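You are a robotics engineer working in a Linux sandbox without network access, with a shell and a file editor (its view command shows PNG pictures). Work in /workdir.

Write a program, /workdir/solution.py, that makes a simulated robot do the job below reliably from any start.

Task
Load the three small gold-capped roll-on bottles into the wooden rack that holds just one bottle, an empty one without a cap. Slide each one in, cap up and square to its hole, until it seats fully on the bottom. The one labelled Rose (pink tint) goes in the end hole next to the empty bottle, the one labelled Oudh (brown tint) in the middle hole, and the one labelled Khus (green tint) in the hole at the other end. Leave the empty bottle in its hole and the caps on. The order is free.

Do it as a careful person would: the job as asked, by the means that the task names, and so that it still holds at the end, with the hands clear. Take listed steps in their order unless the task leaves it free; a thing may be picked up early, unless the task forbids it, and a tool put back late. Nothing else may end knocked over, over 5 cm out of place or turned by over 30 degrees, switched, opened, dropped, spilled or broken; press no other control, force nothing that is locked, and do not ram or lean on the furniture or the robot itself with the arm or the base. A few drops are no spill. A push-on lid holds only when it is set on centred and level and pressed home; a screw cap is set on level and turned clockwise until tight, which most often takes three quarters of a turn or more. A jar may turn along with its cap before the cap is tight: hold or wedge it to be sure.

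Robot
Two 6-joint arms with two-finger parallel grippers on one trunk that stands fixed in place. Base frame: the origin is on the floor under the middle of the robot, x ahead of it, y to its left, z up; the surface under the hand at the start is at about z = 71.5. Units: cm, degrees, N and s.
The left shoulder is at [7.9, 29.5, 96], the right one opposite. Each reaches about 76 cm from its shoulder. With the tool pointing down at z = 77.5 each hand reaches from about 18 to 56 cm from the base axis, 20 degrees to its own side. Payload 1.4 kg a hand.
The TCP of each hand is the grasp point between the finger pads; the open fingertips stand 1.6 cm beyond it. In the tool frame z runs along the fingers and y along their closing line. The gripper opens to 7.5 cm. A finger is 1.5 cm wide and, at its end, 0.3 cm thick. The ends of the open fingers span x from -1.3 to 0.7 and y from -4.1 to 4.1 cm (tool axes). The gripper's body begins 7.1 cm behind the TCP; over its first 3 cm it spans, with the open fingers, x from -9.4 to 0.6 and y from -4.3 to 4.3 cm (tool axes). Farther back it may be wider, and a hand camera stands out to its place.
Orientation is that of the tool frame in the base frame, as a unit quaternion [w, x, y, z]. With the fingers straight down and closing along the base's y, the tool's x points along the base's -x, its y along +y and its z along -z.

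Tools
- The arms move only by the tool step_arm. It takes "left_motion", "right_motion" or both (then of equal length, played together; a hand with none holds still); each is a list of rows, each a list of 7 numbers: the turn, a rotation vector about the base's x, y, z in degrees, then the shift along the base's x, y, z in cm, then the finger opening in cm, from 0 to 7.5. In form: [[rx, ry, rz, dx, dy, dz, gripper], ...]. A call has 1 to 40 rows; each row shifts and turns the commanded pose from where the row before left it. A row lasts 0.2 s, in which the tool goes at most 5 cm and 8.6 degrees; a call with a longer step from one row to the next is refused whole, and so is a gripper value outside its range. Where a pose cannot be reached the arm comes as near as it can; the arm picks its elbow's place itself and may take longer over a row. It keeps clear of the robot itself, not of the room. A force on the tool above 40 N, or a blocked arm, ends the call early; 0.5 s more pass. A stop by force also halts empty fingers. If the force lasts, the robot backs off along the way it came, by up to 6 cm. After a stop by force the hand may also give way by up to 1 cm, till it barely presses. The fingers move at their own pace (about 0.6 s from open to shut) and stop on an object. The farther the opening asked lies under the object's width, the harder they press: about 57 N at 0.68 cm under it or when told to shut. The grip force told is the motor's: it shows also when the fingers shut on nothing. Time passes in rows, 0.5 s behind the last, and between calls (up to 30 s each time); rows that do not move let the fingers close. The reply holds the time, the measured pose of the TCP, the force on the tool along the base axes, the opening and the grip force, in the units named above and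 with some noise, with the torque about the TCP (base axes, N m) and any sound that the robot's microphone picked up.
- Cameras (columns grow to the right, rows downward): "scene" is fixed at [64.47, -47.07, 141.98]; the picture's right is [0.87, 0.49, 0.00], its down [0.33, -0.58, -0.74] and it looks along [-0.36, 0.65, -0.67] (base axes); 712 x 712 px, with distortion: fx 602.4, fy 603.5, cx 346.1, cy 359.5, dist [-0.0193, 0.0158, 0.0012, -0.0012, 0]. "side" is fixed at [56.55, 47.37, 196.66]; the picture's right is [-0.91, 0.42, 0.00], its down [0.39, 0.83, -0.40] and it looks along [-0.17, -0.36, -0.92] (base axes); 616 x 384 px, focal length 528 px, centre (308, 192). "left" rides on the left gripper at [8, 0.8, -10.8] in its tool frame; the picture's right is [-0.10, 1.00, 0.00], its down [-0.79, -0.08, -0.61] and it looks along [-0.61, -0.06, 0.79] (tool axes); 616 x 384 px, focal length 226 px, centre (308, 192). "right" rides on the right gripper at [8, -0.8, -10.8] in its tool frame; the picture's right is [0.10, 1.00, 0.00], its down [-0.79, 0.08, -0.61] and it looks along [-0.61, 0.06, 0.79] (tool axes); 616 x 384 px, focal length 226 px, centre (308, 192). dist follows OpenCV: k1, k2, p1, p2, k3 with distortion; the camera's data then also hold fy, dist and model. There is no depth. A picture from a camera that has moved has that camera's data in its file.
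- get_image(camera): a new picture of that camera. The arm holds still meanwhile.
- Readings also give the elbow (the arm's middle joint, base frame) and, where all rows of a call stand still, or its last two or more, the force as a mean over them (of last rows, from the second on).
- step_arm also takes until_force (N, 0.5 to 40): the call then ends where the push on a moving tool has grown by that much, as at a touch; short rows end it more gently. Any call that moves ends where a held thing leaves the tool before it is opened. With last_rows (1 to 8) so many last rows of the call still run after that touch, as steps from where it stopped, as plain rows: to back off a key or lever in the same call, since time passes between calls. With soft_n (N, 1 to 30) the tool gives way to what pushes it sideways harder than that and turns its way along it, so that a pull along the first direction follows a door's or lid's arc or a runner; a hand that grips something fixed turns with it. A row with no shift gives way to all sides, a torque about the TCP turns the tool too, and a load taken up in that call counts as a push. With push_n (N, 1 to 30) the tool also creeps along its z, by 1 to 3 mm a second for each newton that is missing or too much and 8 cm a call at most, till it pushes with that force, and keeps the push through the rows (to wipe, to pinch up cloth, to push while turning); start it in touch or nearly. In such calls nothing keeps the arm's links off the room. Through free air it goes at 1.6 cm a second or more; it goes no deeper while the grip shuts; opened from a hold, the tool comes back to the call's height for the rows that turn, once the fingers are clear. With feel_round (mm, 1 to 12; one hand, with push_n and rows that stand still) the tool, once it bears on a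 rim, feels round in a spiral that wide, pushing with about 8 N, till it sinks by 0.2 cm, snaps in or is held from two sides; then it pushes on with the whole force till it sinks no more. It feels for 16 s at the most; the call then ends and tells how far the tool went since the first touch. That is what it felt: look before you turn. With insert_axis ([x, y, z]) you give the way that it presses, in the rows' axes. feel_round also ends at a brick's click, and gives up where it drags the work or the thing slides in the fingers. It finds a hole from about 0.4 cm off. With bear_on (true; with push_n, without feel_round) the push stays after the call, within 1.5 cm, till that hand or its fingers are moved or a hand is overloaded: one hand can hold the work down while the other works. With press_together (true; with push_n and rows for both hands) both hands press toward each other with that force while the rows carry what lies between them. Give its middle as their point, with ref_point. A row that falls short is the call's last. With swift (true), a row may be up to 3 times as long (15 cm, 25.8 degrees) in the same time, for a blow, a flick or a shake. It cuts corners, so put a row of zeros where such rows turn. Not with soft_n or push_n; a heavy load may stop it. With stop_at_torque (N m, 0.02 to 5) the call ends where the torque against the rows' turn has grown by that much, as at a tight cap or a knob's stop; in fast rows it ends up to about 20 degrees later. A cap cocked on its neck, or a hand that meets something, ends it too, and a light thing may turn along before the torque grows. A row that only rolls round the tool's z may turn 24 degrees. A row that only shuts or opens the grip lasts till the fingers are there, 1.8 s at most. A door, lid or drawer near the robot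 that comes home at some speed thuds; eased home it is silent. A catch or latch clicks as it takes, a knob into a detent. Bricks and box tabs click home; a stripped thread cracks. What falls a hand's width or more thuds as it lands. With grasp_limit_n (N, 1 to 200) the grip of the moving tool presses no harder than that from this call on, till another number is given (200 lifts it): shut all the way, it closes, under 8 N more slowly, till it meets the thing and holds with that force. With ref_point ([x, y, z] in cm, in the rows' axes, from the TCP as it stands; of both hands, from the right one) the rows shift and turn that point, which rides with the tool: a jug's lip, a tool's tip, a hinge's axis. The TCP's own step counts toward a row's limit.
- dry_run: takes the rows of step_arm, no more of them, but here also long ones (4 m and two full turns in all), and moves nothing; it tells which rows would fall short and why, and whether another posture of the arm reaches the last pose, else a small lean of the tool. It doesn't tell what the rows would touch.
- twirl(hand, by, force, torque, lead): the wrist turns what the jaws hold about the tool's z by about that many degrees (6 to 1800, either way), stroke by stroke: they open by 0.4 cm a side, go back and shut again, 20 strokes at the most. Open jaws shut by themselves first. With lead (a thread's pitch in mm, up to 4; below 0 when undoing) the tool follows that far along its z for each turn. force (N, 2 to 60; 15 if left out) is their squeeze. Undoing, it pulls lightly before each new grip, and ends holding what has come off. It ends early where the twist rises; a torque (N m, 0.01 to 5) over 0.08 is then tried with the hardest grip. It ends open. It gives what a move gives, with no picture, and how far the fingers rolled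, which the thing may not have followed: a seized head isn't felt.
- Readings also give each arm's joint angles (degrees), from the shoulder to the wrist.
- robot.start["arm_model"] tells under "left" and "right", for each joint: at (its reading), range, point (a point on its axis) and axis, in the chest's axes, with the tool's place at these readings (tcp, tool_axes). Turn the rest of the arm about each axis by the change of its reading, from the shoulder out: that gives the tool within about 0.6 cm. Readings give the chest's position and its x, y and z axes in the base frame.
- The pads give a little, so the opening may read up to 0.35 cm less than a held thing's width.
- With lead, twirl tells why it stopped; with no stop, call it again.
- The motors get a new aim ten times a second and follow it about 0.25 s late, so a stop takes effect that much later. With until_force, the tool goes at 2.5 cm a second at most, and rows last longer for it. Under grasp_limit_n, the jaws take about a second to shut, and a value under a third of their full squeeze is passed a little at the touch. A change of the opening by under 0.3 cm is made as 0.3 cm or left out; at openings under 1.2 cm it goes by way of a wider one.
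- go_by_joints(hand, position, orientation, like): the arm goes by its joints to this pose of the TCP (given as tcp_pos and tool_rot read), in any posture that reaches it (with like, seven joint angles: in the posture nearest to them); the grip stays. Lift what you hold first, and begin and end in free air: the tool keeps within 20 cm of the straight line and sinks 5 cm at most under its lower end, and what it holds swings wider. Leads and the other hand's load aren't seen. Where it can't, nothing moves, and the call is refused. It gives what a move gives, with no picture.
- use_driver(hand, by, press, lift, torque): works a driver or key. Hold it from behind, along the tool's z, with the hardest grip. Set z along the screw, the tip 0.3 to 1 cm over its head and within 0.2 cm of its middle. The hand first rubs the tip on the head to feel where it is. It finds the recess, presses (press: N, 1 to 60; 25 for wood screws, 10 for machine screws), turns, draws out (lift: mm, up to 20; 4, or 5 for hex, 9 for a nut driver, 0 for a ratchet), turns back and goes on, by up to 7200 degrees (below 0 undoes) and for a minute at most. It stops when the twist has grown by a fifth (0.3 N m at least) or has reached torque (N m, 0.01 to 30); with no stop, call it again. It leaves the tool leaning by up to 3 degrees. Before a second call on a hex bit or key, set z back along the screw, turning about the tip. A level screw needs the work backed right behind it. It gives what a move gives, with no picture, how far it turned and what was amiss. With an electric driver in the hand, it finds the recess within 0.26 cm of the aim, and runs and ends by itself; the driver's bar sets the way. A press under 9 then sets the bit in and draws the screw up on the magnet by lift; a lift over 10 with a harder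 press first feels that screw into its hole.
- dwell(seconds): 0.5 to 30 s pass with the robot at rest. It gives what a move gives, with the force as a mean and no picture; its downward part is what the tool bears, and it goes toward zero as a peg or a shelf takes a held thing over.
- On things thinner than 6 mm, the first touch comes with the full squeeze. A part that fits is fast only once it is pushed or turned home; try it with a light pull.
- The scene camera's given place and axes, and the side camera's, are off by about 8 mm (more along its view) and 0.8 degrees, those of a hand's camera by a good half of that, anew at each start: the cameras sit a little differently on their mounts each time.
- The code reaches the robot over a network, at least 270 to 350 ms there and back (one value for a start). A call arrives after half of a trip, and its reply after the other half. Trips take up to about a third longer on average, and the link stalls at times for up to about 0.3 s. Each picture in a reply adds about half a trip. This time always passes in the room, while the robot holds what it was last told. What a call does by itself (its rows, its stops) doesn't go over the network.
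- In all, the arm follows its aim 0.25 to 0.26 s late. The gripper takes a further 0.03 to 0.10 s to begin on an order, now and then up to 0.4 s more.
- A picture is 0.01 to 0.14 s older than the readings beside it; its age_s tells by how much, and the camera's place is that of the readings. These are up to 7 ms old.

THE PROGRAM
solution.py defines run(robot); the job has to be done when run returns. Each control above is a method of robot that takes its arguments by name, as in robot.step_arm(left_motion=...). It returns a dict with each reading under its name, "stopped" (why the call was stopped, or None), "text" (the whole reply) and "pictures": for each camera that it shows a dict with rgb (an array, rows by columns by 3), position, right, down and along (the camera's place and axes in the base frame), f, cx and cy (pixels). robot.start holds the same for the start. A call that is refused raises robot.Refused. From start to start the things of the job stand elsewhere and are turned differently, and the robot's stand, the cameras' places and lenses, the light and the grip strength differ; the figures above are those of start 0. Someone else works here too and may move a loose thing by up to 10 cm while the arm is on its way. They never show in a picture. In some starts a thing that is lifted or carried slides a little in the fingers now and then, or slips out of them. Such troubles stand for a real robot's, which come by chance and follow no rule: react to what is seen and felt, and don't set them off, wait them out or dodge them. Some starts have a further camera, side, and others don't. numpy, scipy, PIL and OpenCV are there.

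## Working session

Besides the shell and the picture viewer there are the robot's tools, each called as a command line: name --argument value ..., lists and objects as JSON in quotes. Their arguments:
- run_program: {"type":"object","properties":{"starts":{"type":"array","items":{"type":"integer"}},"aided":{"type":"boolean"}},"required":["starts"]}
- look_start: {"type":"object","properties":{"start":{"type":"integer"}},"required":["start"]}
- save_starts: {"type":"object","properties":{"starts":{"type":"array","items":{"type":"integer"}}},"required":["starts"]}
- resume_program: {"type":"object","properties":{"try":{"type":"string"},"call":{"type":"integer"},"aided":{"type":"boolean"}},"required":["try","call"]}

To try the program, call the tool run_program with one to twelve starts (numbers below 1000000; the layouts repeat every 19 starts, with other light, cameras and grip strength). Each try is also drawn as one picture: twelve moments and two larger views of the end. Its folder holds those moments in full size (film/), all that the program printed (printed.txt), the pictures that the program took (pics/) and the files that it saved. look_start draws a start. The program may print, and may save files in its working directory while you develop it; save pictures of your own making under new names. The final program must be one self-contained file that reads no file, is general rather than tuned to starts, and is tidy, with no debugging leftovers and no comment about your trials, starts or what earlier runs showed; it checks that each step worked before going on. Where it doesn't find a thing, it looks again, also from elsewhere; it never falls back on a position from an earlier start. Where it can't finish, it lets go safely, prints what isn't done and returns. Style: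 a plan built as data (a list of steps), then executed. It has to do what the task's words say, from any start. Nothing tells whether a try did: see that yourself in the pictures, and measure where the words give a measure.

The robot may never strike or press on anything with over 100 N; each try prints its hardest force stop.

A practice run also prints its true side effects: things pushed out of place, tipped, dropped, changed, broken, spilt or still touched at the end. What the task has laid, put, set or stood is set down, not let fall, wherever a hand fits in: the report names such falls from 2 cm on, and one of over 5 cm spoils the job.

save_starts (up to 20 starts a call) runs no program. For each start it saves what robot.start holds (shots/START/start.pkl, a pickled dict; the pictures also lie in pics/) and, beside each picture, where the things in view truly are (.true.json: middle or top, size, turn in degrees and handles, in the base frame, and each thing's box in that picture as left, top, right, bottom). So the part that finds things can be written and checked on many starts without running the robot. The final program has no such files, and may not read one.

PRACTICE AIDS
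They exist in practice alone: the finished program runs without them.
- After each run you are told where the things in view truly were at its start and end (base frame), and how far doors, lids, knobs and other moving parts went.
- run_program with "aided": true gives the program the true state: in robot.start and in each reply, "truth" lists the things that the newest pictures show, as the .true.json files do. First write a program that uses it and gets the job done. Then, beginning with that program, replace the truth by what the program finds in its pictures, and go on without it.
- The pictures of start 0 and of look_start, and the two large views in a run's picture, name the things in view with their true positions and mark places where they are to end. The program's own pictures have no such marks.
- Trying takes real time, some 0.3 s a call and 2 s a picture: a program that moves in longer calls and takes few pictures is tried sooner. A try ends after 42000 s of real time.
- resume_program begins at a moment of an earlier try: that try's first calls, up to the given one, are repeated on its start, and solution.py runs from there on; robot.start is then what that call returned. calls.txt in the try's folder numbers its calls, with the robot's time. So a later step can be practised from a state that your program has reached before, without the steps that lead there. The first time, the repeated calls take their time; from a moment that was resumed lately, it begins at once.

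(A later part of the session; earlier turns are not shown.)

run_program --starts '[99,96,98,100]'

```text
start 99: the program ran to its end; ended at 481 s after 452 calls; force stops 0; side effects: none; picture: runs/019_start99/film.png
truly, at the start (base frame, cm): labelled roll-on bottle middle [55.2, 8.5, 74.8], turned -135.0 degrees; first sales rack hole top [34.1, -12.6, 72.3], turned -135.0 degrees; labelled roll-on bottle middle [46.0, 3.5, 74.8], turned -135.0 degrees; third sales rack hole top [29.0, -17.7, 72.3], turned -135.0 degrees; labelled roll-on bottle middle [41.0, -5.7, 74.8], turned -135.0 degrees; fifth sales rack hole top [23.9, -22.8, 72.3], turned -135.0 degrees; roll-on bottle middle [31.5, -15.1, 75.6], turned -135.0 degrees; felt pen middle [47.7, -25.0, 71.9], turned -37.0 degrees; syringe plunger middle [52.1, -30.4, 72.4], slid to -0.0 (shut 0.0, open 5.8); syringe middle [53.5, -29.3, 72.4], turned -141.0 degrees; sales rack middle [29.0, -17.7, 73.0], turned -135.0 degrees; gold cap middle [41.0, -5.7, 78.1], turned -135.0 degrees; roll-on bottle middle [55.7, -52.4, 87.8], turned -115.0 degrees; tester card middle [26.9, -46.7, 71.5], turned -131.0 degrees; roller plug middle [57.0, -14.5, 72.5], turned 62.0 degrees; black screw cap middle [60.0, -52.0, 85.8], turned -135.0 degrees
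truly, at the end (base frame, cm): labelled roll-on bottle middle [55.5, 8.4, 74.8], turned -117.0 degrees; first sales rack hole top [34.2, -12.4, 72.3], turned -136.0 degrees; labelled roll-on bottle middle [29.1, -17.5, 75.6], turned -134.0 degrees; third sales rack hole top [29.0, -17.4, 72.3], turned -136.0 degrees; labelled roll-on bottle middle [23.7, -22.3, 75.6], turned -129.0 degrees; fifth sales rack hole top [23.8, -22.4, 72.3], turned -136.0 degrees; roll-on bottle middle [31.6, -14.9, 75.6], turned -136.0 degrees; tester card middle [26.9, -46.7, 71.5], turned -131.0 degrees; tester card middle [20.5, -54.4, 71.5], turned -140.0 degrees; gold cap middle [23.7, -22.3, 78.9], turned -129.0 degrees; small glass beaker middle [11.3, -65.1, 74.4], turned -135.0 degrees; small steel funnel middle [21.6, -68.9, 73.5], turned -135.0 degrees; roll-on bottle middle [55.7, -52.4, 87.8], turned -115.0 degrees; gold cap middle [29.1, -17.5, 78.9], turned -134.0 degrees; atomiser button middle [24.7, -79.9, 81.3], slid to -0.0 (shut 0.0, open 0.6); sales rack middle [29.0, -17.4, 73.0], turned -136.0 degrees
truly, parts that move: syringe plunger slides from 0 (shut) to 58 (open) mm: -0 at the start, -0 to -0 on the way, -0 at the end; atomiser button slides from 0 (shut) to 6 (open) mm: -0 at the start, -0 to -0 on the way, -0 at the end
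Khus: right hand, tilt 30, heading 63
Oudh: right hand, tilt 30, heading 49
Rose: right hand, tilt 42, heading 27
load Rose: the rack was lost from view
load Rose: the rack was lost from view
load Rose: the rack was lost from view
load Rose: the rack was lost from view
check the rack: Rose not seen standing in the rack
Rose: right hand, tilt 38, heading 27
load Rose: the rack was lost from view
load Rose: the rack was lost from view
load Rose: the rack was lost from view
load Rose: the rack was lost from view
check the rack: Rose not seen standing in the rack
Not loaded: Rose

start 96: the program ran to its end; ended at 212 s after 156 calls; force stops 0; side effects: none; picture: runs/019_start96/film.png
truly, at the start (base frame, cm): labelled roll-on bottle middle [65.8, 4.9, 74.8], turned -135.0 degrees; first sales rack hole top [44.7, -16.1, 72.3], turned -135.0 degrees; labelled roll-on bottle middle [56.6, 0.0, 74.8], turned -135.0 degrees; third sales rack hole top [39.6, -21.2, 72.3], turned -135.0 degrees; labelled roll-on bottle middle [51.6, -9.2, 74.8], turned -135.0 degrees; fifth sales rack hole top [34.5, -26.3, 72.3], turned -135.0 degrees; roll-on bottle middle [42.1, -18.7, 75.6], turned -135.0 degrees; sales rack middle [39.6, -21.2, 73.0], turned -135.0 degrees; gold cap middle [51.6, -9.2, 78.1], turned -135.0 degrees; felt pen middle [58.4, -28.5, 71.9], turned -37.0 degrees; tester card middle [37.5, -50.2, 71.5], turned -131.0 degrees; gold cap middle [56.6, 0.0, 78.1], turned -135.0 degrees; syringe plunger middle [62.7, -33.9, 72.4], slid to -0.0 (shut 0.0, open 5.8); syringe middle [64.2, -32.8, 72.4], turned -141.0 degrees
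truly, at the end (base frame, cm): labelled roll-on bottle middle [45.0, -16.1, 75.6], turned -127.0 degrees; first sales rack hole top [44.8, -16.1, 72.3], turned -135.0 degrees; labelled roll-on bottle middle [39.9, -21.2, 75.6], turned -132.0 degrees; third sales rack hole top [39.7, -21.2, 72.3], turned -135.0 degrees; labelled roll-on bottle middle [34.7, -26.2, 75.6], turned -139.0 degrees; fifth sales rack hole top [34.6, -26.2, 72.3], turned -135.0 degrees; roll-on bottle middle [42.3, -18.6, 75.6], turned -137.0 degrees; tester card middle [31.1, -58.0, 71.5], turned -140.0 degrees; gold cap middle [34.7, -26.2, 78.9], turned -139.0 degrees; tester card middle [37.5, -50.2, 71.5], turned -131.0 degrees; small glass beaker middle [21.9, -68.6, 74.4], turned -135.0 degrees; gold cap middle [39.9, -21.2, 78.9], turned -132.0 degrees; small steel funnel middle [32.2, -72.5, 73.5], turned -135.0 degrees; sales rack middle [39.7, -21.2, 73.0], turned -135.0 degrees; sponge middle [15.2, -78.1, 72.8]; atomiser button middle [35.4, -83.4, 81.3], slid to -0.0 (shut 0.0, open 0.6)
truly, parts that move: syringe plunger slides from 0 (shut) to 58 (open) mm: -0 at the start, -0 to -0 on the way, -0 at the end; atomiser button slides from 0 (shut) to 6 (open) mm: -0 at the start, -0 to -0 on the way, -0 at the end
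Khus: right hand, tilt 30, heading 15
Oudh: right hand, tilt 34, heading 21
Rose: right hand, tilt 58, heading 21
All three bottles are seated.

start 98: the program ran to its end; ended at 238 s after 221 calls; force stops 0; side effects: none; picture: runs/019_start98/film.png
truly, at the start (base frame, cm): labelled roll-on bottle middle [62.2, 8.5, 74.8], turned -135.0 degrees; first sales rack hole top [41.2, -12.6, 72.3], turned -135.0 degrees; labelled roll-on bottle middle [53.0, 3.5, 74.8], turned -135.0 degrees; third sales rack hole top [36.1, -17.7, 72.3], turned -135.0 degrees; labelled roll-on bottle middle [48.1, -5.7, 74.8], turned -135.0 degrees; fifth sales rack hole top [31.0, -22.8, 72.3], turned -135.0 degrees; roll-on bottle middle [38.6, -15.1, 75.6], turned -135.0 degrees; sales rack middle [36.1, -17.7, 73.0], turned -135.0 degrees; gold cap middle [48.1, -5.7, 78.1], turned -135.0 degrees; tester card middle [33.9, -46.7, 71.5], turned -131.0 degrees; felt pen middle [54.8, -25.0, 71.9], turned -37.0 degrees; syringe plunger middle [59.2, -30.4, 72.4], slid to -0.0 (shut 0.0, open 5.8); syringe middle [60.6, -29.3, 72.4], turned -141.0 degrees; tester card middle [27.6, -54.4, 71.5], turned -140.0 degrees; gold cap middle [53.0, 3.5, 78.1], turned -135.0 degrees; roll-on bottle middle [62.7, -52.4, 87.8], turned -115.0 degrees
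truly, at the end (base frame, cm): labelled roll-on bottle middle [41.8, -12.3, 75.6], turned -153.0 degrees; first sales rack hole top [41.6, -12.4, 72.3], turned -135.0 degrees; labelled roll-on bottle middle [36.6, -17.4, 75.6], turned -138.0 degrees; third sales rack hole top [36.5, -17.5, 72.3], turned -135.0 degrees; labelled roll-on bottle middle [31.5, -22.5, 75.6], turned -129.0 degrees; fifth sales rack hole top [31.4, -22.6, 72.3], turned -135.0 degrees; roll-on bottle middle [39.0, -14.9, 75.6], turned -135.0 degrees; tester card middle [27.6, -54.4, 71.5], turned -140.0 degrees; tester card middle [33.9, -46.7, 71.5], turned -131.0 degrees; small glass beaker middle [18.4, -65.1, 74.4], turned -135.0 degrees; gold cap middle [31.5, -22.5, 78.9], turned -129.0 degrees; small steel funnel middle [28.6, -68.9, 73.5], turned -135.0 degrees; gold cap middle [36.6, -17.4, 78.9], turned -138.0 degrees; atomiser button middle [31.8, -79.9, 81.3], slid to -0.0 (shut 0.0, open 0.6); roll-on bottle middle [62.7, -52.4, 87.8], turned -115.0 degrees; sponge middle [11.7, -74.6, 72.8]
truly, parts that move: syringe plunger slides from 0 (shut) to 58 (open) mm: -0 at the start, -0 to -0 on the way, -0 at the end; atomiser button slides from 0 (shut) to 6 (open) mm: -0 at the start, -0 to -0 on the way, -0 at the end
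Khus: right hand, tilt 30, heading 30
Oudh: right hand, tilt 30, heading 25
Rose: right hand, tilt 50, heading 34
All three bottles are seated.

start 100: the program ran to its end; ended at 295 s after 227 calls; force stops 0; side effects: none; picture: runs/019_start100/film.png
truly, at the start (base frame, cm): labelled roll-on bottle middle [62.2, 15.6, 74.8], turned -135.0 degrees; first sales rack hole top [41.2, -5.5, 72.3], turned -135.0 degrees; labelled roll-on bottle middle [53.0, 10.6, 74.8], turned -135.0 degrees; third sales rack hole top [36.1, -10.6, 72.3], turned -135.0 degrees; labelled roll-on bottle middle [48.1, 1.4, 74.8], turned -135.0 degrees; fifth sales rack hole top [31.0, -15.7, 72.3], turned -135.0 degrees; roll-on bottle middle [38.6, -8.1, 75.6], turned -135.0 degrees; sales rack middle [36.1, -10.6, 73.0], turned -135.0 degrees; gold cap middle [53.0, 10.6, 78.1], turned -135.0 degrees; gold cap middle [48.1, 1.4, 78.1], turned -135.0 degrees; felt pen middle [54.8, -17.9, 71.9], turned -37.0 degrees; tester card middle [33.9, -39.6, 71.5], turned -131.0 degrees; gold cap middle [62.2, 15.6, 78.1], turned -135.0 degrees; syringe plunger middle [59.2, -23.3, 72.4], slid to -0.0 (shut 0.0, open 5.8); syringe middle [60.6, -22.2, 72.4], turned -141.0 degrees; roller plug middle [64.0, -7.4, 72.5], turned 62.0 degrees
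truly, at the end (base frame, cm): labelled roll-on bottle middle [41.5, -5.5, 75.6], turned -138.0 degrees; first sales rack hole top [41.4, -5.4, 72.3], turned -135.0 degrees; labelled roll-on bottle middle [36.5, -10.4, 75.6], turned -133.0 degrees; third sales rack hole top [36.3, -10.5, 72.3], turned -135.0 degrees; labelled roll-on bottle middle [31.3, -15.5, 75.6], turned -143.0 degrees; fifth sales rack hole top [31.2, -15.5, 72.3], turned -135.0 degrees; roll-on bottle middle [38.8, -7.9, 75.6], turned -135.0 degrees; small glass beaker middle [18.4, -58.0, 74.4], turned -135.0 degrees; tester card middle [27.6, -47.4, 71.5], turned -140.0 degrees; small steel funnel middle [28.6, -61.9, 73.5], turned -135.0 degrees; tester card middle [33.9, -39.6, 71.5], turned -131.0 degrees; atomiser button middle [31.8, -72.8, 81.3], slid to -0.0 (shut 0.0, open 0.6); sponge middle [11.7, -67.5, 72.8]; rose water atomiser middle [31.8, -72.8, 75.8], turned -135.0 degrees; gold cap middle [31.3, -15.5, 78.9], turned -143.0 degrees; roll-on bottle middle [62.7, -45.3, 87.8], turned -115.0 degrees
truly, parts that move: syringe plunger slides from 0 (shut) to 58 (open) mm: -0 at the start, -0 to -0 on the way, -0 at the end; atomiser button slides from 0 (shut) to 6 (open) mm: -0 at the start, -0 to -0 on the way, -0 at the end
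Khus: right hand, tilt 30, heading 37
Oudh: right hand, tilt 38, heading 31
Rose: left hand, tilt 30, heading -23
All three bottles are seated.
```

```bash
cd /workdir && cat dev/build.sh dev/final.sh && wc -l src/*.py && cat src/10_head.py src/20_vision.py
```

```text
#!/bin/sh
cd /workdir && cat src/*.py $1 dev/hook.py > solution.py && python3 -m pyflakes solution.py 2>/dev/null; python3 -c "import ast;ast.parse(open('/workdir/solution.py').read())"
#!/bin/sh
cd /workdir && cat src/*.py | grep -vE '^\s*note\(' > solution.py && python3 -c "import ast;ast.parse(open('/workdir/solution.py').read())" && python3 dev/lint.py; awk 'length>120{print FILENAME": "FNR": "length}' solution.py; grep -n "note(\|print(" solution.py; wc -l solution.py
  221 src/10_head.py
  288 src/20_vision.py
  195 src/30_arm.py
  674 src/40_job.py
 1378 total
"""Load the Rose, Oudh and Khus roll-on bottles into their holes in the sales rack.

The fixed cameras say roughly where things are.  The hand's camera then measures the rack, the
bottles and the fingers by fitting their outlines; these fits also calibrate the arm, whose
readings are some degrees off.  Lengths are in cm, angles in radians unless marked otherwise.
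"""
from collections import namedtuple
from copy import deepcopy
from functools import lru_cache, partial
from itertools import permutations, product

import cv2
import numpy as np
from scipy.spatial.transform import Rotation

# ---------------------------------------------------------------- the things and the robot

TABLE_Z = 71.5
RACK_HALF = np.array([9.6, 2.6])
RACK_HEIGHT, RACK_FLOOR = 3.1, 0.8
HOLE_HALF, HOLE_PITCH, HOLES = 1.1, 3.6, 5
RADIUS, CAP_RADIUS = 0.9, 0.88
LABEL_FOOT, LABEL_TOP = 1.2, 3.6     # heights above a bottle's bottom
CAP_FOOT, CAP_TOP, BARE_TOP = 5.55, 7.75, 6.65
GRIP_HEIGHT = 5.7
TINTS = {"Rose": (-0.3, -0.15), "Oudh": (-0.3, -0.78), "Khus": (0.3, -0.47)}    # see tint_of
OPEN = 7.5
TRAVEL_Z = TABLE_Z + 17.0            # for the fingers: a held bottle passes over all the others
NEAR_BODY = (14.0, 27.0)             # the x within which the hand may meet the robot's own platform
WORKSPACE = np.array([[15.0, -70.0], [85.0, 70.0]])
SEARCH = 13.5                        # how far round its last place a thing is looked for first
HANDS = {"left": 1, "right": -1}
UP = np.array([0.0, 0.0, 1.0])
MIDDLE = CAP_TOP / 2 * UP
DEG = np.pi / 180
ELBOW, STRAIGHT_ELBOW = 2, 16 * DEG
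LUMA = np.float32([0.35, 0.5, 0.15])


class Trouble(Exception):
    """A step did not work."""


# ---------------------------------------------------------------- geometry

inv = np.linalg.inv
norm = np.linalg.norm


def unit(v):
    return v / np.maximum(norm(v, axis=-1, keepdims=True), 1e-9)


def turn(vector):
    return cv2.Rodrigues(np.asarray(vector, float))[0]


def turn_vector(matrix):
    return Rotation.from_matrix(matrix).as_rotvec()


def pose(rotation, position):
    result = np.eye(4)
    result[:3, :3], result[:3, 3] = rotation, position
    return result


def upright(position, heading=0.0):
    return pose(turn(heading * UP), position)


def pose_from_axes(axes, position):
    u, _, v = np.linalg.svd(np.column_stack(axes))
    return pose(u @ v, position)


def apply(transform, points):
    return np.asarray(points) @ transform[:3, :3].T + transform[:3, 3]


def shifted(transform, shift):
    return pose(transform[:3, :3], transform[:3, 3] + shift)


def twist_pose(twist):
    return pose(turn(twist[:3]), twist[3:])


def twist_between(a, b):
    """The turn and shift that lead from pose a to pose b, in a's axes."""
    step = inv(a) @ b
    return np.r_[turn_vector(step[:3, :3]), step[:3, 3]]


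def blend(a, b, part):
    return a @ twist_pose(part * twist_between(a, b))


def tool_turn(heading, tilt):
    """Fingers pointing down, raised by tilt toward the heading and closing across it."""
    return turn(heading * UP) @ turn([0, np.pi - tilt, 0])


def direction(heading):
    return np.array([np.cos(heading), np.sin(heading), 0.0])


def heading_of(vector):
    return np.arctan2(vector[1], vector[0])


def wrap(angle, period=2 * np.pi):
    return (angle + period / 2) % period - period / 2


class Chain:
    """An arm's kinematics, from the robot's own model of it."""

    def __init__(self, model, chest):
        self.used = used = [i for i, axis in enumerate(model["axis"]) if any(axis)]
        self.home = np.array(model["at"])[used] * DEG
        self.limits = np.array(model["range"])[used] * DEG
        self.limits[ELBOW, 0] = STRAIGHT_ELBOW
        self.points = apply(chest, np.array(model["point"])[used])
        self.axes = unit(np.array(model["axis"])[used]) @ chest[:3, :3].T
        self.tool = chest @ pose_from_axes(model["tool_axes"], model["tcp"])

    def links(self, joints):
        link, result = np.eye(4), []
        for point, axis, angle in zip(self.points, self.axes, joints - self.home):
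            rotation = turn(axis * angle)
            link = link @ pose(rotation, point - rotation @ point)
            result.append(link)
        return np.array(result)

    def forward(self, joints):
        return self.links(joints)[-1] @ self.tool

    def jacobian(self, joints, point):
        """How a point that rides on the tool shifts (rows 0-2) and turns (3-5) with the joints."""
        links = self.links(joints)
        axes = np.einsum("nij,nj->ni", links[:, :3, :3], self.axes)
        points = np.einsum("nij,nj->ni", links[:, :3, :3], self.points) + links[:, :3, 3]
        return np.vstack([np.cross(axes, point - points).T, axes.T])

    def solve(self, goal, seed):
        """The joints nearest to a tool pose, and by how much they miss it."""
        weight = np.array([1, 1, 1, 20, 20, 20.0])

        def missed(joints):
            now = self.forward(joints)
            return now[:3, 3], weight * np.r_[goal[:3, 3] - now[:3, 3], turn_vector(goal[:3, :3] @ now[:3, :3].T)]

        joints, damping, (place, miss) = seed, 1.0, missed(seed)
        for _ in range(40):
            jacobian = weight[:, None] * self.jacobian(joints, place)
            step = np.linalg.solve(jacobian.T @ jacobian + damping * np.eye(6), jacobian.T @ miss)
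            trial = np.clip(joints + step * min(1, 0.4 / (abs(step).max() + 1e-12)), *self.limits.T)
            if abs(trial - joints).max() < 2e-5:
                break
            if norm(missed(trial)[1]) < norm(miss):
                joints, damping, (place, miss) = trial, max(damping / 3, 0.05), missed(trial)
            else:
                damping *= 10
        return joints, norm(miss)


class Belief:
    """A Gaussian estimate of named groups of numbers."""

    def __init__(self):
        self.mean, self.cov, self.slots = np.zeros(0), np.zeros((0, 0)), {}

    def reset(self, name, mean, sigma):
        if name not in self.slots:
            self.slots[name] = np.arange(len(self.mean), len(self.mean) + len(mean))
            self.mean, self.cov = np.pad(self.mean, (0, len(mean))), np.pad(self.cov, (0, len(mean)))
        slot = self.slots[name]
        self.mean[slot], self.cov[slot], self.cov[:, slot] = mean, 0, 0
        self.loosen(name, sigma)

    def loosen(self, name, sigma):
        self.cov[self.slots[name], self.slots[name]] += np.square(sigma)

    def fade(self, name, kept, sigma):
        """Let a group forget all but the given share of what is known about it."""
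        slot = self.slots[name]
        self.mean[slot] *= kept
        self.cov[slot] *= kept[:, None]
        self.cov[:, slot] *= kept
        self.loosen(name, sigma * np.sqrt(1 - kept ** 2))

    def get(self, name, state=None):
        return (self.mean if state is None else state)[self.slots[name]]

    @staticmethod
    def slope(function, state):
        here, step = function(state), 1e-5
        return np.column_stack([function(state + step * axis) - here for axis in np.eye(len(state))]) / step

    def condition(self, state, slope, residual):
        """Mean, covariance and surprise, given that slope @ (truth - state) = residual +- 1."""
        basis, triangle = np.linalg.qr(slope)
        residual = basis.T @ residual + triangle @ (state - self.mean)
        spread = triangle @ self.cov @ triangle.T + np.eye(len(triangle))
        gain = np.linalg.solve(spread, triangle @ self.cov).T
        cov = self.cov - gain @ triangle @ self.cov
        surprise = np.sqrt(residual @ np.linalg.solve(spread, residual))
        return self.mean + gain @ residual, (cov + cov.T) / 2, surprise

    def given(self, error, sigma):
        """Mean and covariance, given that error(state) = 0 +- sigma."""
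        def scaled(state):
            return np.atleast_1d(error(state) / np.asarray(sigma))
        return self.condition(self.mean, self.slope(scaled, self.mean), -scaled(self.mean))[:2]

    def adopt(self, estimate):
        self.mean, self.cov = estimate[:2]

    def copy(self):
        return deepcopy(self)


# ---------------------------------------------------------------- pictures and outlines

class View:
    """One picture with its camera."""

    def __init__(self, picture):
        self.rgb = picture["rgb"].astype(np.float32)
        self.light = self.rgb @ LUMA
        self.clear = np.pad(np.ones_like(self.light)[3:-3, 3:-3], 3)
        self.pose = pose_from_axes([picture[k] for k in ("right", "down", "along")], picture["position"])
        self.focal = np.array([picture["f"], picture.get("fy", picture["f"])])
        self.centre = np.array([picture["cx"], picture["cy"]]) - 0.5
        self.distortion = np.array(picture.get("dist", np.zeros(5)), float)

    def pixels(self, points):
        """Where points given in the camera's frame show in the picture."""
        depth = np.maximum(points[..., 2], 1e-3)
        x, y = points[..., 0] / depth, points[..., 1] / depth
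        if self.distortion.any():
            k1, k2, p1, p2, k3 = self.distortion
            r = np.minimum(x * x + y * y, 1.0)
            gain = 1 + r * (k1 + r * (k2 + r * k3))
            x, y = (x * gain + 2 * p1 * x * y + p2 * (r + 2 * x * x),
                    y * gain + 2 * p2 * x * y + p1 * (r + 2 * y * y))
        return np.stack([x, y], -1) * self.focal + self.centre

    def project(self, points):
        return self.pixels(apply(inv(self.pose), points))

    def hide(self, corners):
        """Leave out what lies behind a convex body, given in the camera's frame."""
        if corners[:, 2].min() > 0.5:
            cv2.fillConvexPoly(self.clear, cv2.convexHull(np.int32(self.pixels(corners).round())), 0)

    def shows(self, pixels):
        return sample(self.clear, pixels) > 0.9


def sample(image, pixels):
    grid = np.clip(pixels, -1e4, 1e4).astype(np.float32).reshape(-1, *pixels.shape[-2:])
    values = cv2.remap(image, grid[..., 0], grid[..., 1], cv2.INTER_LINEAR, borderMode=cv2.BORDER_REPLICATE)
    return values.reshape(pixels.shape[:-1] + image.shape[2:])


def yellowness(rgb):
    return np.log((rgb[..., 1] + 10) / (rgb[..., 2] + 10))


def redness(rgb):
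    return np.log((rgb[..., 0] + 10) / (rgb[..., 1] + 10))


Outline = namedtuple("Outline", "points along outward kind")
Fit = namedtuple("Fit", "mean cov surprise agree seen outline")
BRIGHT, DARK, GOLD, PAPER, OTHER, GLASS = range(6)      # what lies inside an edge
NARROW, WIDE = (6, 4, 3, 2, 2), (10, 8, 6, 4, 3, 2, 2)  # pixels searched in each round of a fit


def outline_of(samples):
    return Outline(*(np.array(column) for column in zip(*samples)))


def straight_edge(a, b, outward, kind, spacing=0.4, margin=0.25):
    a, b = np.array(a, float), np.array(b, float)
    length = norm(b - a)
    parts = np.linspace(margin, length - margin, max(2, int(length / spacing))) / length
    return [(a + part * (b - a), (b - a) / length, outward, kind) for part in parts]


def round_edge(radius, height, angles, way, kind):
    return [(radius * direction(a) + height * UP, direction(a + np.pi / 2), way * UP, kind) for a in angles]


def hole_place(hole):
    return np.array([HOLE_PITCH * (hole - (HOLES - 1) / 2), 0.0, 0.0])


def rack_outline():
    """The edges of the rack's top, in a frame at the middle of that top."""
    samples = []
    faces = [(np.zeros(3), *RACK_HALF, 1)] + [(hole_place(i), HOLE_HALF, HOLE_HALF, -1) for i in range(HOLES)]
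    for (middle, x, y, way), side in product(faces, (-1, 1)):
        samples += straight_edge(middle + [-x, side * y, 0], middle + [x, side * y, 0], [0, way * side, 0], BRIGHT)
        samples += straight_edge(middle + [side * x, -y, 0], middle + [side * x, y, 0], [way * side, 0, 0], BRIGHT)
    return outline_of(samples)


def finger_outline():
    """The edges of the open fingertips as the hand's camera sees them, in the tool frame."""
    samples = []
    for s in (-1, 1):
        samples += straight_edge([0.6, 4.05 * s, 1.45], [0.6, 4.52 * s, -1.05], [0, s, 0], DARK, 0.2, 0.1)
        samples += straight_edge([0.45, 3.75 * s, 1.52], [-0.45, 3.75 * s, 1.52], [0, -s, 0], DARK, 0.15, 0.1)
        samples += straight_edge([-0.5, 3.75 * s, 1.47], [-1.6, 3.75 * s, 0.23], [0, -s, 0], DARK, 0.2, 0.1)
        samples += straight_edge([0.6, 3.82 * s, 1.55], [0.6, 3.98 * s, 1.55], [0, 0, 1], DARK, 0.05, 0.03)
    return outline_of(samples)


RACK_OUTLINE, FINGER_OUTLINE = rack_outline(), finger_outline()


def bottle_outline(seen_as, sunk=0.0):
    """The edges of a bottle that is so far sunk into a hole, in a frame at the middle of its bottom."""
    eye = inv(seen_as)[:3, 3]
    front, arc = heading_of(eye), np.linspace(-45, 45, 7) * DEG
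    graze = np.arccos(min(RADIUS / norm(eye[:2]), 1))
    samples = round_edge(RADIUS, LABEL_FOOT, front + arc, -1, PAPER)
    samples += round_edge(RADIUS, LABEL_TOP, front + arc, 1, PAPER)
    samples += round_edge(CAP_RADIUS, CAP_FOOT, front + arc, -1, GOLD)
    samples += round_edge(CAP_RADIUS, CAP_TOP - 0.05, front + arc, 1, DARK)
    if eye[2] > CAP_TOP + 0.25 * norm(eye[:2]):
        samples += round_edge(CAP_RADIUS - 0.05, CAP_TOP, front + np.pi + arc, 1, OTHER)
    for side in (direction(front - graze), direction(front + graze)):
        samples += straight_edge(CAP_RADIUS * side + CAP_FOOT * UP, CAP_RADIUS * side + CAP_TOP * UP, side, GOLD, 0.3)
        samples += straight_edge(0.85 * side + LABEL_FOOT * UP, 0.85 * side + 4.8 * UP, side, GLASS, 0.5)
    return outline_of([edge for edge in samples if edge[0][2] > sunk + 0.2])


def bottle_hull(low, high):
    """Points round a bottle between two heights, in a frame at the middle of its bottom."""
    return np.array([RADIUS * direction(angle) + z * UP for angle in np.arange(8) * 45 * DEG for z in (low, high)])


def edge_pixels(view, seen_as, outline):
    """Where an outline lies in the picture, with its directions along and outward."""
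    at = view.pixels(apply(seen_as, outline.points))
    along = unit(view.pixels(apply(seen_as, outline.points + 0.05 * outline.along)) - at)
    out = view.pixels(apply(seen_as, outline.points + 0.05 * outline.outward)) - at
    normal = along[:, ::-1] * [1, -1]
    return at, along, normal * np.sign((normal * out).sum(1))[:, None]


def edge_strength(view, at, along, normal, kind, offsets):
    """How much each offset along the normals looks like an edge of the given kind."""
    line = at[:, None] + offsets[:, None] * normal[:, None]
    inner, outer = (np.mean([sample(view.rgb, line + way * normal[:, None] + k * along[:, None])
                             for k in (-1, 0, 1)], axis=0) for way in (-1, 1))
    level = (inner + outer).mean(axis=(1, 2))[:, None] / 2 + 12
    brighter = (inner - outer) @ LUMA / level
    differs = norm(inner - outer, axis=-1) / level / np.sqrt(3)
    golder = np.minimum(differs, 4 * (yellowness(inner) - yellowness(outer)))
    paler = np.maximum(brighter, redness(outer) - redness(inner))
    return np.choose(kind[:, None], [brighter, -brighter, golder, paler, differs, differs])


def find_edges(view, at, along, normal, kind, reach):
    """For each point of an outline, the offset to the edge in the picture and whether there is one."""
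    offsets = np.arange(-reach - 0.5, reach + 0.6, 0.25)
    strength = edge_strength(view, at, along, normal, kind, offsets)
    before, here, after = strength[:, :-2], strength[:, 1:-1], strength[:, 2:]
    merit = np.minimum(here, 0.25) * np.exp(-0.5 * (offsets[1:-1] / reach) ** 2) + 0.1 * here
    merit = np.where((here >= before) & (here > after), merit, -1)
    best = np.arange(len(at)), merit.argmax(1)
    curve = np.minimum(before[best] - 2 * here[best] + after[best], -1e-6)
    offset = offsets[1:-1][best[1]] + 0.25 * np.clip(0.5 * (before[best] - after[best]) / curve, -1, 1)
    return offset, (merit[best] > 0) & (here[best] > 0.05)


def fit_outline(view, belief, place, shape, start=None, reaches=NARROW, noise=1.0):
    """Fit place(state), a thing's pose in the camera's frame, so that its outline lies on edges."""
    state = belief.mean if start is None else start
    for reach in reaches:
        seen_as = place(state)
        outline = shape(seen_as) if callable(shape) else shape
        at, along, normal = edge_pixels(view, seen_as, outline)
        offset, found = find_edges(view, at, along, normal, outline.kind, reach)
        rows = belief.slope(lambda s: (view.pixels(apply(place(s), outline.points)) * normal).sum(1), state)
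        seen = view.shows(at)
        glass = seen & found & (outline.kind == GLASS)
        if glass.any():                             # the glass tells its middle, but not its width
            offset[glass] -= offset[glass].mean()
            rows[glass] -= rows[glass].mean(axis=0)
        miss = offset
        for scale in (reach, reach / 2, reach / 4, reach / 4):
            weight = (seen & found) / np.sqrt(1 + (miss / scale) ** 2) / (noise * reach / 2)
            mean, cov, surprise = belief.condition(state, weight[:, None] * rows, weight * offset)
            miss = offset - rows @ (mean - state)
        state = mean
    return Fit(state, cov, surprise, seen & found & (abs(miss) < 0.8), seen, outline)


def agreement(fit, part=True):
    """The share of an outline's visible points that lie on edges."""
    return (fit.agree & part).sum() / max((fit.seen & part).sum(), 1)


# ---------------------------------------------------------------- searching the table

def table_grid(low, high, cell, z):
    xs, ys = np.arange(low[0], high[0], cell), np.arange(low[1], high[1], cell)
    return np.stack([*np.meshgrid(xs, ys), np.full((len(ys), len(xs)), z)], -1)


def peaks(score, count, radius):
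    """The highest local maxima of a map, as index pairs."""
    score, found = score.copy(), []
    for _ in range(count):
        row, column = np.unravel_index(score.argmax(), score.shape)
        found.append((row, column))
        cv2.circle(score, (int(column), int(row)), int(radius), -9, -1)
    return found


def search_racks(view, low, high, count, apart, cell=0.25):
    """Poses where the picture looks like a bright top with a row of dark holes, with their scores."""
    pad = int(11 / cell)
    grid = table_grid(np.array(low) - pad * cell, np.array(high) + pad * cell, cell, TABLE_Z + RACK_HEIGHT)
    pixels = view.project(grid)
    shown = np.float32(view.shows(pixels))
    image = (np.log(sample(view.light, pixels) + 12) - 4.5) * shown
    x, y = np.meshgrid(*[np.arange(-pad, pad + 1) * cell] * 2)
    yaws, scores = np.arange(0, 180, 4) * DEG, []

    def summed(values, weights):
        return cv2.matchTemplate(values, np.float32(weights), cv2.TM_CCORR)

    for yaw in yaws:
        u, v = abs(x * np.cos(yaw) + y * np.sin(yaw)), abs(y * np.cos(yaw) - x * np.sin(yaw))
        area = (u < RACK_HALF[0] + 0.6) & (v < RACK_HALF[1] + 0.6)
        wood = (u < RACK_HALF[0]) & (v < RACK_HALF[1])
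        pattern = wood - 2.0 * (wood & (abs(wrap(u, HOLE_PITCH)) < HOLE_HALF) & (v < HOLE_HALF))
        pattern = (pattern - pattern[area].mean()) * area
        number = np.maximum(summed(shown, area), 1)
        level = summed(image, area) / number
        variance = np.maximum(summed(image * image, area) / number - level ** 2, 0) + 0.003
        match = summed(image, pattern) - level * summed(shown, pattern)
        scores.append(match / np.sqrt(variance * (pattern ** 2).sum() * area.sum()))
    best, which = np.max(scores, axis=0), np.argmax(scores, axis=0)
    return [(best[r, c], upright(grid[r + pad, c + pad], yaws[which[r, c]]))
            for r, c in peaks(best, count, apart / cell)]


def bottle_surface(view, bottoms, axis, height, across):
    """The pixels of the point on a bottle's near side at a height, and so far across from its middle."""
    centres = bottoms + height * axis
    side = unit(np.cross(axis, view.pose[:3, 3] - centres))
    front = np.cross(side, axis) * np.sqrt(np.maximum(RADIUS ** 2 - across ** 2, 0))
    return view.project(centres + across * side + front)


def bottle_patch(view, bottle, heights, acrosses):
    """The pixels of a bottle's near side, by height and across."""
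    return bottle_surface(view, bottle[:3, 3], bottle[:3, 2], heights[:, None, None], acrosses[:, None])


def skin_of(view, bottle, heights):
    """A bottle's near side, unrolled."""
    return np.log(sample(view.rgb, bottle_patch(view, bottle, heights, np.linspace(-0.55, 0.55, 13))) + 20)


def search_bottles(view, low, high, count, cell=0.25):
    """Poses where the picture looks like a standing bottle with a gold cap, with their scores."""
    gold, bottoms = yellowness(view.rgb), table_grid(low, high, cell, TABLE_Z)

    def mean_at(image, heights, acrosses):
        return np.mean([sample(image, bottle_surface(view, bottoms, UP, height, across))
                        for height, across in product(heights, acrosses)], axis=0)

    cap = np.min([mean_at(gold, [height], (-0.5, 0, 0.5)) for height in (6.0, 7.1)], axis=0)
    around = [mean_at(gold, (6.1, 7.1), [-1.4]), mean_at(gold, (6.1, 7.1), [1.4]),
              mean_at(gold, (4.9, 4.2), (-0.4, 0.4)), mean_at(gold, (3.2, 1.8), (-0.4, 0.4))]
    score = cap - (np.max(around, axis=0) + np.mean(around, axis=0)) / 2
    score = np.where(mean_at(view.clear, (2.0, 6.6), [0]) > 0.9, score, -1)
    return [(score[at], upright(bottoms[at])) for at in peaks(score, count, 3 / cell)]


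def tint_of(view, bottle):
    """How much greener and lighter the table looks through a bottle's oil than beside it."""
    def colour(acrosses):
        return np.median(sample(view.rgb, bottle_patch(view, bottle, np.linspace(3.85, 4.4, 5), acrosses)), axis=(0, 1))

    share = np.log((colour(np.linspace(-0.5, 0.5, 7)) + 5) / (colour(np.r_[-2.2:-1.2:6j, 1.2:2.2:6j]) + 5))
    return np.array([1.5 * (share[1] - share[0]), share @ LUMA])


def may_be(name, tint):
    """Whether a tint fits a name about as well as any other."""
    return norm(tint - TINTS[name]) < min(norm(tint - other) for other in TINTS.values()) + 0.2


def neck_glitter(view, rack):
    """For each hole, how much fine detail shows where the neck of a bottle in it would be."""
    corners = np.sqrt(np.maximum(cv2.cornerMinEigenVal(np.log(view.light + 12), 3), 0))
    necks = [bottle_patch(view, shifted(rack, rack[:3, :3] @ hole_place(hole)), np.linspace(2.8, 4.4, 8),
                          np.linspace(-0.7, 0.7, 7)) for hole in range(HOLES)]
    return np.array([sample(corners, neck).mean() if view.shows(neck).all() else np.nan for neck in necks])
```

```bash
cd /workdir && cat src/30_arm.py
```

```text
# ---------------------------------------------------------------- the arms

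def raised(tool):
    return shifted(tool, max(0, TRAVEL_Z - tool[2, 3]) * UP)


def row_between(a, b):
    return [*(turn_vector(b[:3, :3] @ a[:3, :3].T) / DEG).tolist(), *(b - a)[:3, 3].tolist()]


class Arm:
    """One arm.  Its poses are true ones: the readings, corrected by what the pictures have shown."""

    FRICTION = np.array([0.26, 0.6, 0.5, 0.5, 0.25, 0.35]) * DEG     # how far a joint trails its aim
    BACKLASH = np.array([0.12, 0.05, 0.04, 0.04, 0.05, 0.05]) * DEG
    FINGER = np.array([(x, y, 1.8) for x, y in product((0.8, -0.6), (-0.1, 0.45))]
                      + [(x, y, -5.5) for x, y in product((0.8, -6.8), (-0.1, 2.3))])
    BODY = np.array(list(product((1.0, -9.6), (-5.0, 5.0), (-5.5, -10.0))))
    ROWS = 40

    def __init__(self, robot, hand, belief):
        self.robot, self.hand, self.belief = robot, hand, belief
        start = robot.start
        self.chain = Chain(start["arm_model"][hand], pose_from_axes(start["chest axes"], start["chest position"]))
        self.shoulder = self.chain.points[0]
        self.camera = inv(self.chain.tool) @ View(start["pictures"][hand]).pose
        self.joints = self.aim = self.chain.home
        self.lead = {way: way * self.FRICTION for way in (-1, 1)}
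        self.width, self.opening = start[hand + "_grip_width"], OPEN
        self.calibrated = False
        belief.reset(hand + " base", np.zeros(6), [0.6 * DEG] * 3 + [0.6] * 3)
        belief.reset(hand + " joints", np.zeros(6), 2.0 * DEG)
        belief.reset(hand + " backlash", np.zeros(6), self.BACKLASH)
        belief.reset(hand + " camera", np.zeros(6), [0.5 * DEG] * 3 + [0.4, 0.4, 0.7])

    def base(self, state=None):
        error = twist_pose(self.belief.get(self.hand + " base", state))
        return shifted(error, self.shoulder - error[:3, :3] @ self.shoulder)

    def offsets(self, state=None):
        return self.belief.get(self.hand + " joints", state) + self.belief.get(self.hand + " backlash", state)

    def tool(self, state=None):
        return self.base(state) @ self.chain.forward(self.joints + self.offsets(state))

    def mount(self, state=None):
        return self.camera @ twist_pose(self.belief.get(self.hand + " camera", state))

    def eye(self, state=None):
        return self.tool(state) @ self.mount(state)

    def bearing(self, point):
        return heading_of(point - self.shoulder)

    def distance(self, point):
        return norm((point - self.shoulder)[:2])

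    def look(self, masked=True):
        view = View(self.robot.get_image(camera=self.hand)["pictures"][self.hand])
        self.joints, _ = self.chain.solve(view.pose @ inv(self.camera), self.joints)
        view.pose = self.eye()
        finger = self.FINGER + [0, self.width / 2, 0]
        for part in (finger, finger * [1, -1, 1], self.BODY) if masked else ():
            view.hide(apply(inv(self.mount()), part))
        return view

    def reaches(self, goal):
        """Whether the arm gets to a pose from above, with room to spare in its joints and to the robot's body."""
        joints, readings = np.array([0, 35, 85, 20, 90, 0]) * DEG, []
        joints[0] = self.bearing(goal[:3, 3]) * np.sign(self.chain.axes[0, 2])
        for place, bend in ((goal, 10 * DEG), (raised(goal), 3 * DEG)):
            joints, miss = self.chain.solve(inv(self.base()) @ place, joints)
            reading = joints - self.offsets()
            spare = np.minimum(reading - self.chain.limits[:, 0], self.chain.limits[:, 1] - reading)
            if miss > 0.05 or np.delete(spare, ELBOW).min() < 4 * DEG or joints[ELBOW] < STRAIGHT_ELBOW + bend:
                return False
            readings.append(shifted(self.chain.forward(reading), [-1.5, 0, -1]))
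        nearest = apply(goal, np.vstack([self.BODY, self.camera[:3, 3]]))[:, 0].min()
        if not NEAR_BODY[0] < nearest < NEAR_BODY[1]:
            return nearest > NEAR_BODY[0]
        way = [self.chain.forward(self.aim), *readings[::-1]]
        rows = [[*row_between(a, b), self.opening] for a, b in zip(way, way[1:])]
        return "robot's body" not in self.robot.dry_run(**{self.hand + "_motion": rows})["text"]

    def send(self, aims, **options):
        """Step through joint aims, a row or more to each."""
        rows, before, last = [], self.joints, self.chain.forward(self.aim)
        for aim in map(self.chain.forward, aims):
            step = np.array(row_between(last, aim))
            count = int(max(norm(step[:3]) / 8, norm(step[3:]) / 4.5)) + 1
            rows += [[*(step / count).tolist(), self.opening]] * count
            last = aim
        for first in range(0, len(rows), self.ROWS):
            reply = self.robot.step_arm(**{self.hand + "_motion": rows[first:first + self.ROWS]}, **options)
            halt = reply["stopped"] or ("out of reach" in reply["text"] and "a row fell short")
            if halt:
                break
        joints = np.array(reply[self.hand + "_joint angles"])[self.chain.used] * DEG
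        place = self.chain.forward(joints)[:3, 3]
        refine = np.linalg.pinv(self.chain.jacobian(joints, place)[:3])
        self.joints = joints + refine @ (reply[self.hand + "_tcp_pos"] - place)
        self.width = reply[self.hand + "_grip_width"]
        self.aim = self.joints if halt else aims[-1]
        moved = abs(self.joints - before)
        self.belief.fade(self.hand + " backlash", np.exp(-moved / (0.3 * DEG)), self.BACKLASH)
        self.belief.loosen(self.hand + " joints", 0.004 * moved)
        if halt:
            raise Trouble(f"the {self.hand} arm halted: {halt}")

    def learn_friction(self, step):
        """After a step through free air, note how far the joints that moved trail their aims."""
        for way in (-1, 1):
            news = np.clip(self.aim - self.joints - self.lead[way], -2 * self.FRICTION, 2 * self.FRICTION)
            self.lead[way] = self.lead[way] + 0.35 * news * (way * step > 0)
            gap = np.clip(way * (self.lead[way] - self.lead[-way]), 0.5 * self.FRICTION, 5 * self.FRICTION)
            self.lead[-way] = self.lead[way] - way * gap

    def start_afresh(self):
        """Make the commanded pose the measured one: a stop or a row that falls short puts it off."""
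        here = self.chain.forward(self.joints)
        self.robot.go_by_joints(hand=self.hand, position=here[:3, 3].tolist(),
                                orientation=np.roll(Rotation.from_matrix(here[:3, :3]).as_quat(), 1).tolist(),
                                like=np.insert(self.joints / DEG, ELBOW, 0).tolist())
        self.aim, self.lead = self.joints, {way: way * self.FRICTION for way in (-1, 1)}

    def move(self, *goals, pace=2.5):
        """Go straight through tool poses, by about pace cm a row."""
        offsets, back, here, path = self.offsets(), inv(self.base()), self.tool(), [self.joints]
        for goal in goals:
            twist = twist_between(here, goal)
            count = int(max(norm(twist[3:]) / pace, norm(twist[:3]) / (2 * pace * DEG))) + 1
            for part in np.arange(1, count + 1) / count:
                joints, miss = self.chain.solve(back @ blend(here, goal, part), path[-1] + offsets)
                if miss > 2.5:
                    raise Trouble(f"the {self.hand} arm cannot go that way")
                path.append(joints - offsets)
            here = goal
        steps = np.diff(path, axis=0)
        path[-1:] = [path[-1] - steps[-1] / 3, path[-1]]
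        lead, aims = self.aim - self.joints, []
        for step, joints in zip(np.diff(path, axis=0), path[1:]):
            wanted = np.where(step > 0, self.lead[1], self.lead[-1])
            lead = lead + (wanted - lead) * np.minimum(abs(step) / (0.08 * DEG), 1)
            aims.append(joints + lead)
        self.send(aims)
        self.learn_friction(steps[-1] * (abs(steps[-1]) > 0.5 * DEG))

    def travel(self, goal):
        """Go up, round the shoulder at a safe height and down to a pose."""
        start, end = raised(self.tool()), raised(goal)
        via = blend(start, end, 0.5)
        lacking = min(self.distance(start[:3, 3]), self.distance(end[:3, 3])) - self.distance(via[:3, 3])
        detour = [shifted(via, lacking * direction(self.bearing(via[:3, 3])))] if lacking > 2 else []
        self.move(start, *detour, end, *([goal] if goal[2, 3] < TRAVEL_Z else []))

    def nudge(self, goal, point, slack, free=True):
        """One small step that brings a point of the tool to where the goal pose has it.

        slack is the error that matters: sideways, in height and in angle.  Joints whose share would
        be tiny stay stuck; the others are led by their friction.
        """
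        goal, before = inv(self.base()) @ goal, self.joints
        tool = self.chain.forward(before + self.offsets())
        at, weight = apply(tool, point), 1 / np.repeat(slack, [2, 1, 3])
        shift = apply(goal, point) - at
        miss = weight * np.r_[shift, turn_vector(goal[:3, :3] @ tool[:3, :3].T)]
        jacobian = weight[:, None] * self.chain.jacobian(before + self.offsets(), at)
        choices = []
        for moving in product((0, 1), repeat=6):
            slope = jacobian * moving
            step = np.linalg.solve(slope.T @ slope + np.eye(6) / (8 * DEG) ** 2, slope.T @ miss)
            jitter = (norm(jacobian, axis=0) * 0.25 * self.FRICTION) ** 2 @ moving
            choices.append((norm(miss - jacobian @ step) ** 2 + jitter, step * moving))
        step = min(choices, key=lambda choice: choice[0])[1]
        lead = np.where(step == 0, self.aim - before, np.where(step > 0, self.lead[1], self.lead[-1]))
        parts = np.linspace(0, 1, 3 + int(norm(shift) / 0.3))
        self.send([before + lead + part * step for part in parts])
        if free:
            self.learn_friction(step)

    def relax(self):
        """Stop pressing, and stay put."""
        self.send([self.joints + (self.lead[1] + self.lead[-1]) / 2] * 2)

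    def grip(self, opening, **options):
        self.opening = opening
        self.send([self.aim], **options)

    def park(self):
        """Open the hand and take it aside, out of the scene camera's way."""
        side, (x, y, _) = HANDS[self.hand], self.shoulder
        self.opening = OPEN
        self.travel(pose(tool_turn(0.3 * side, 0), [x + 17, y + 17 * side, TABLE_Z + 28]))
```

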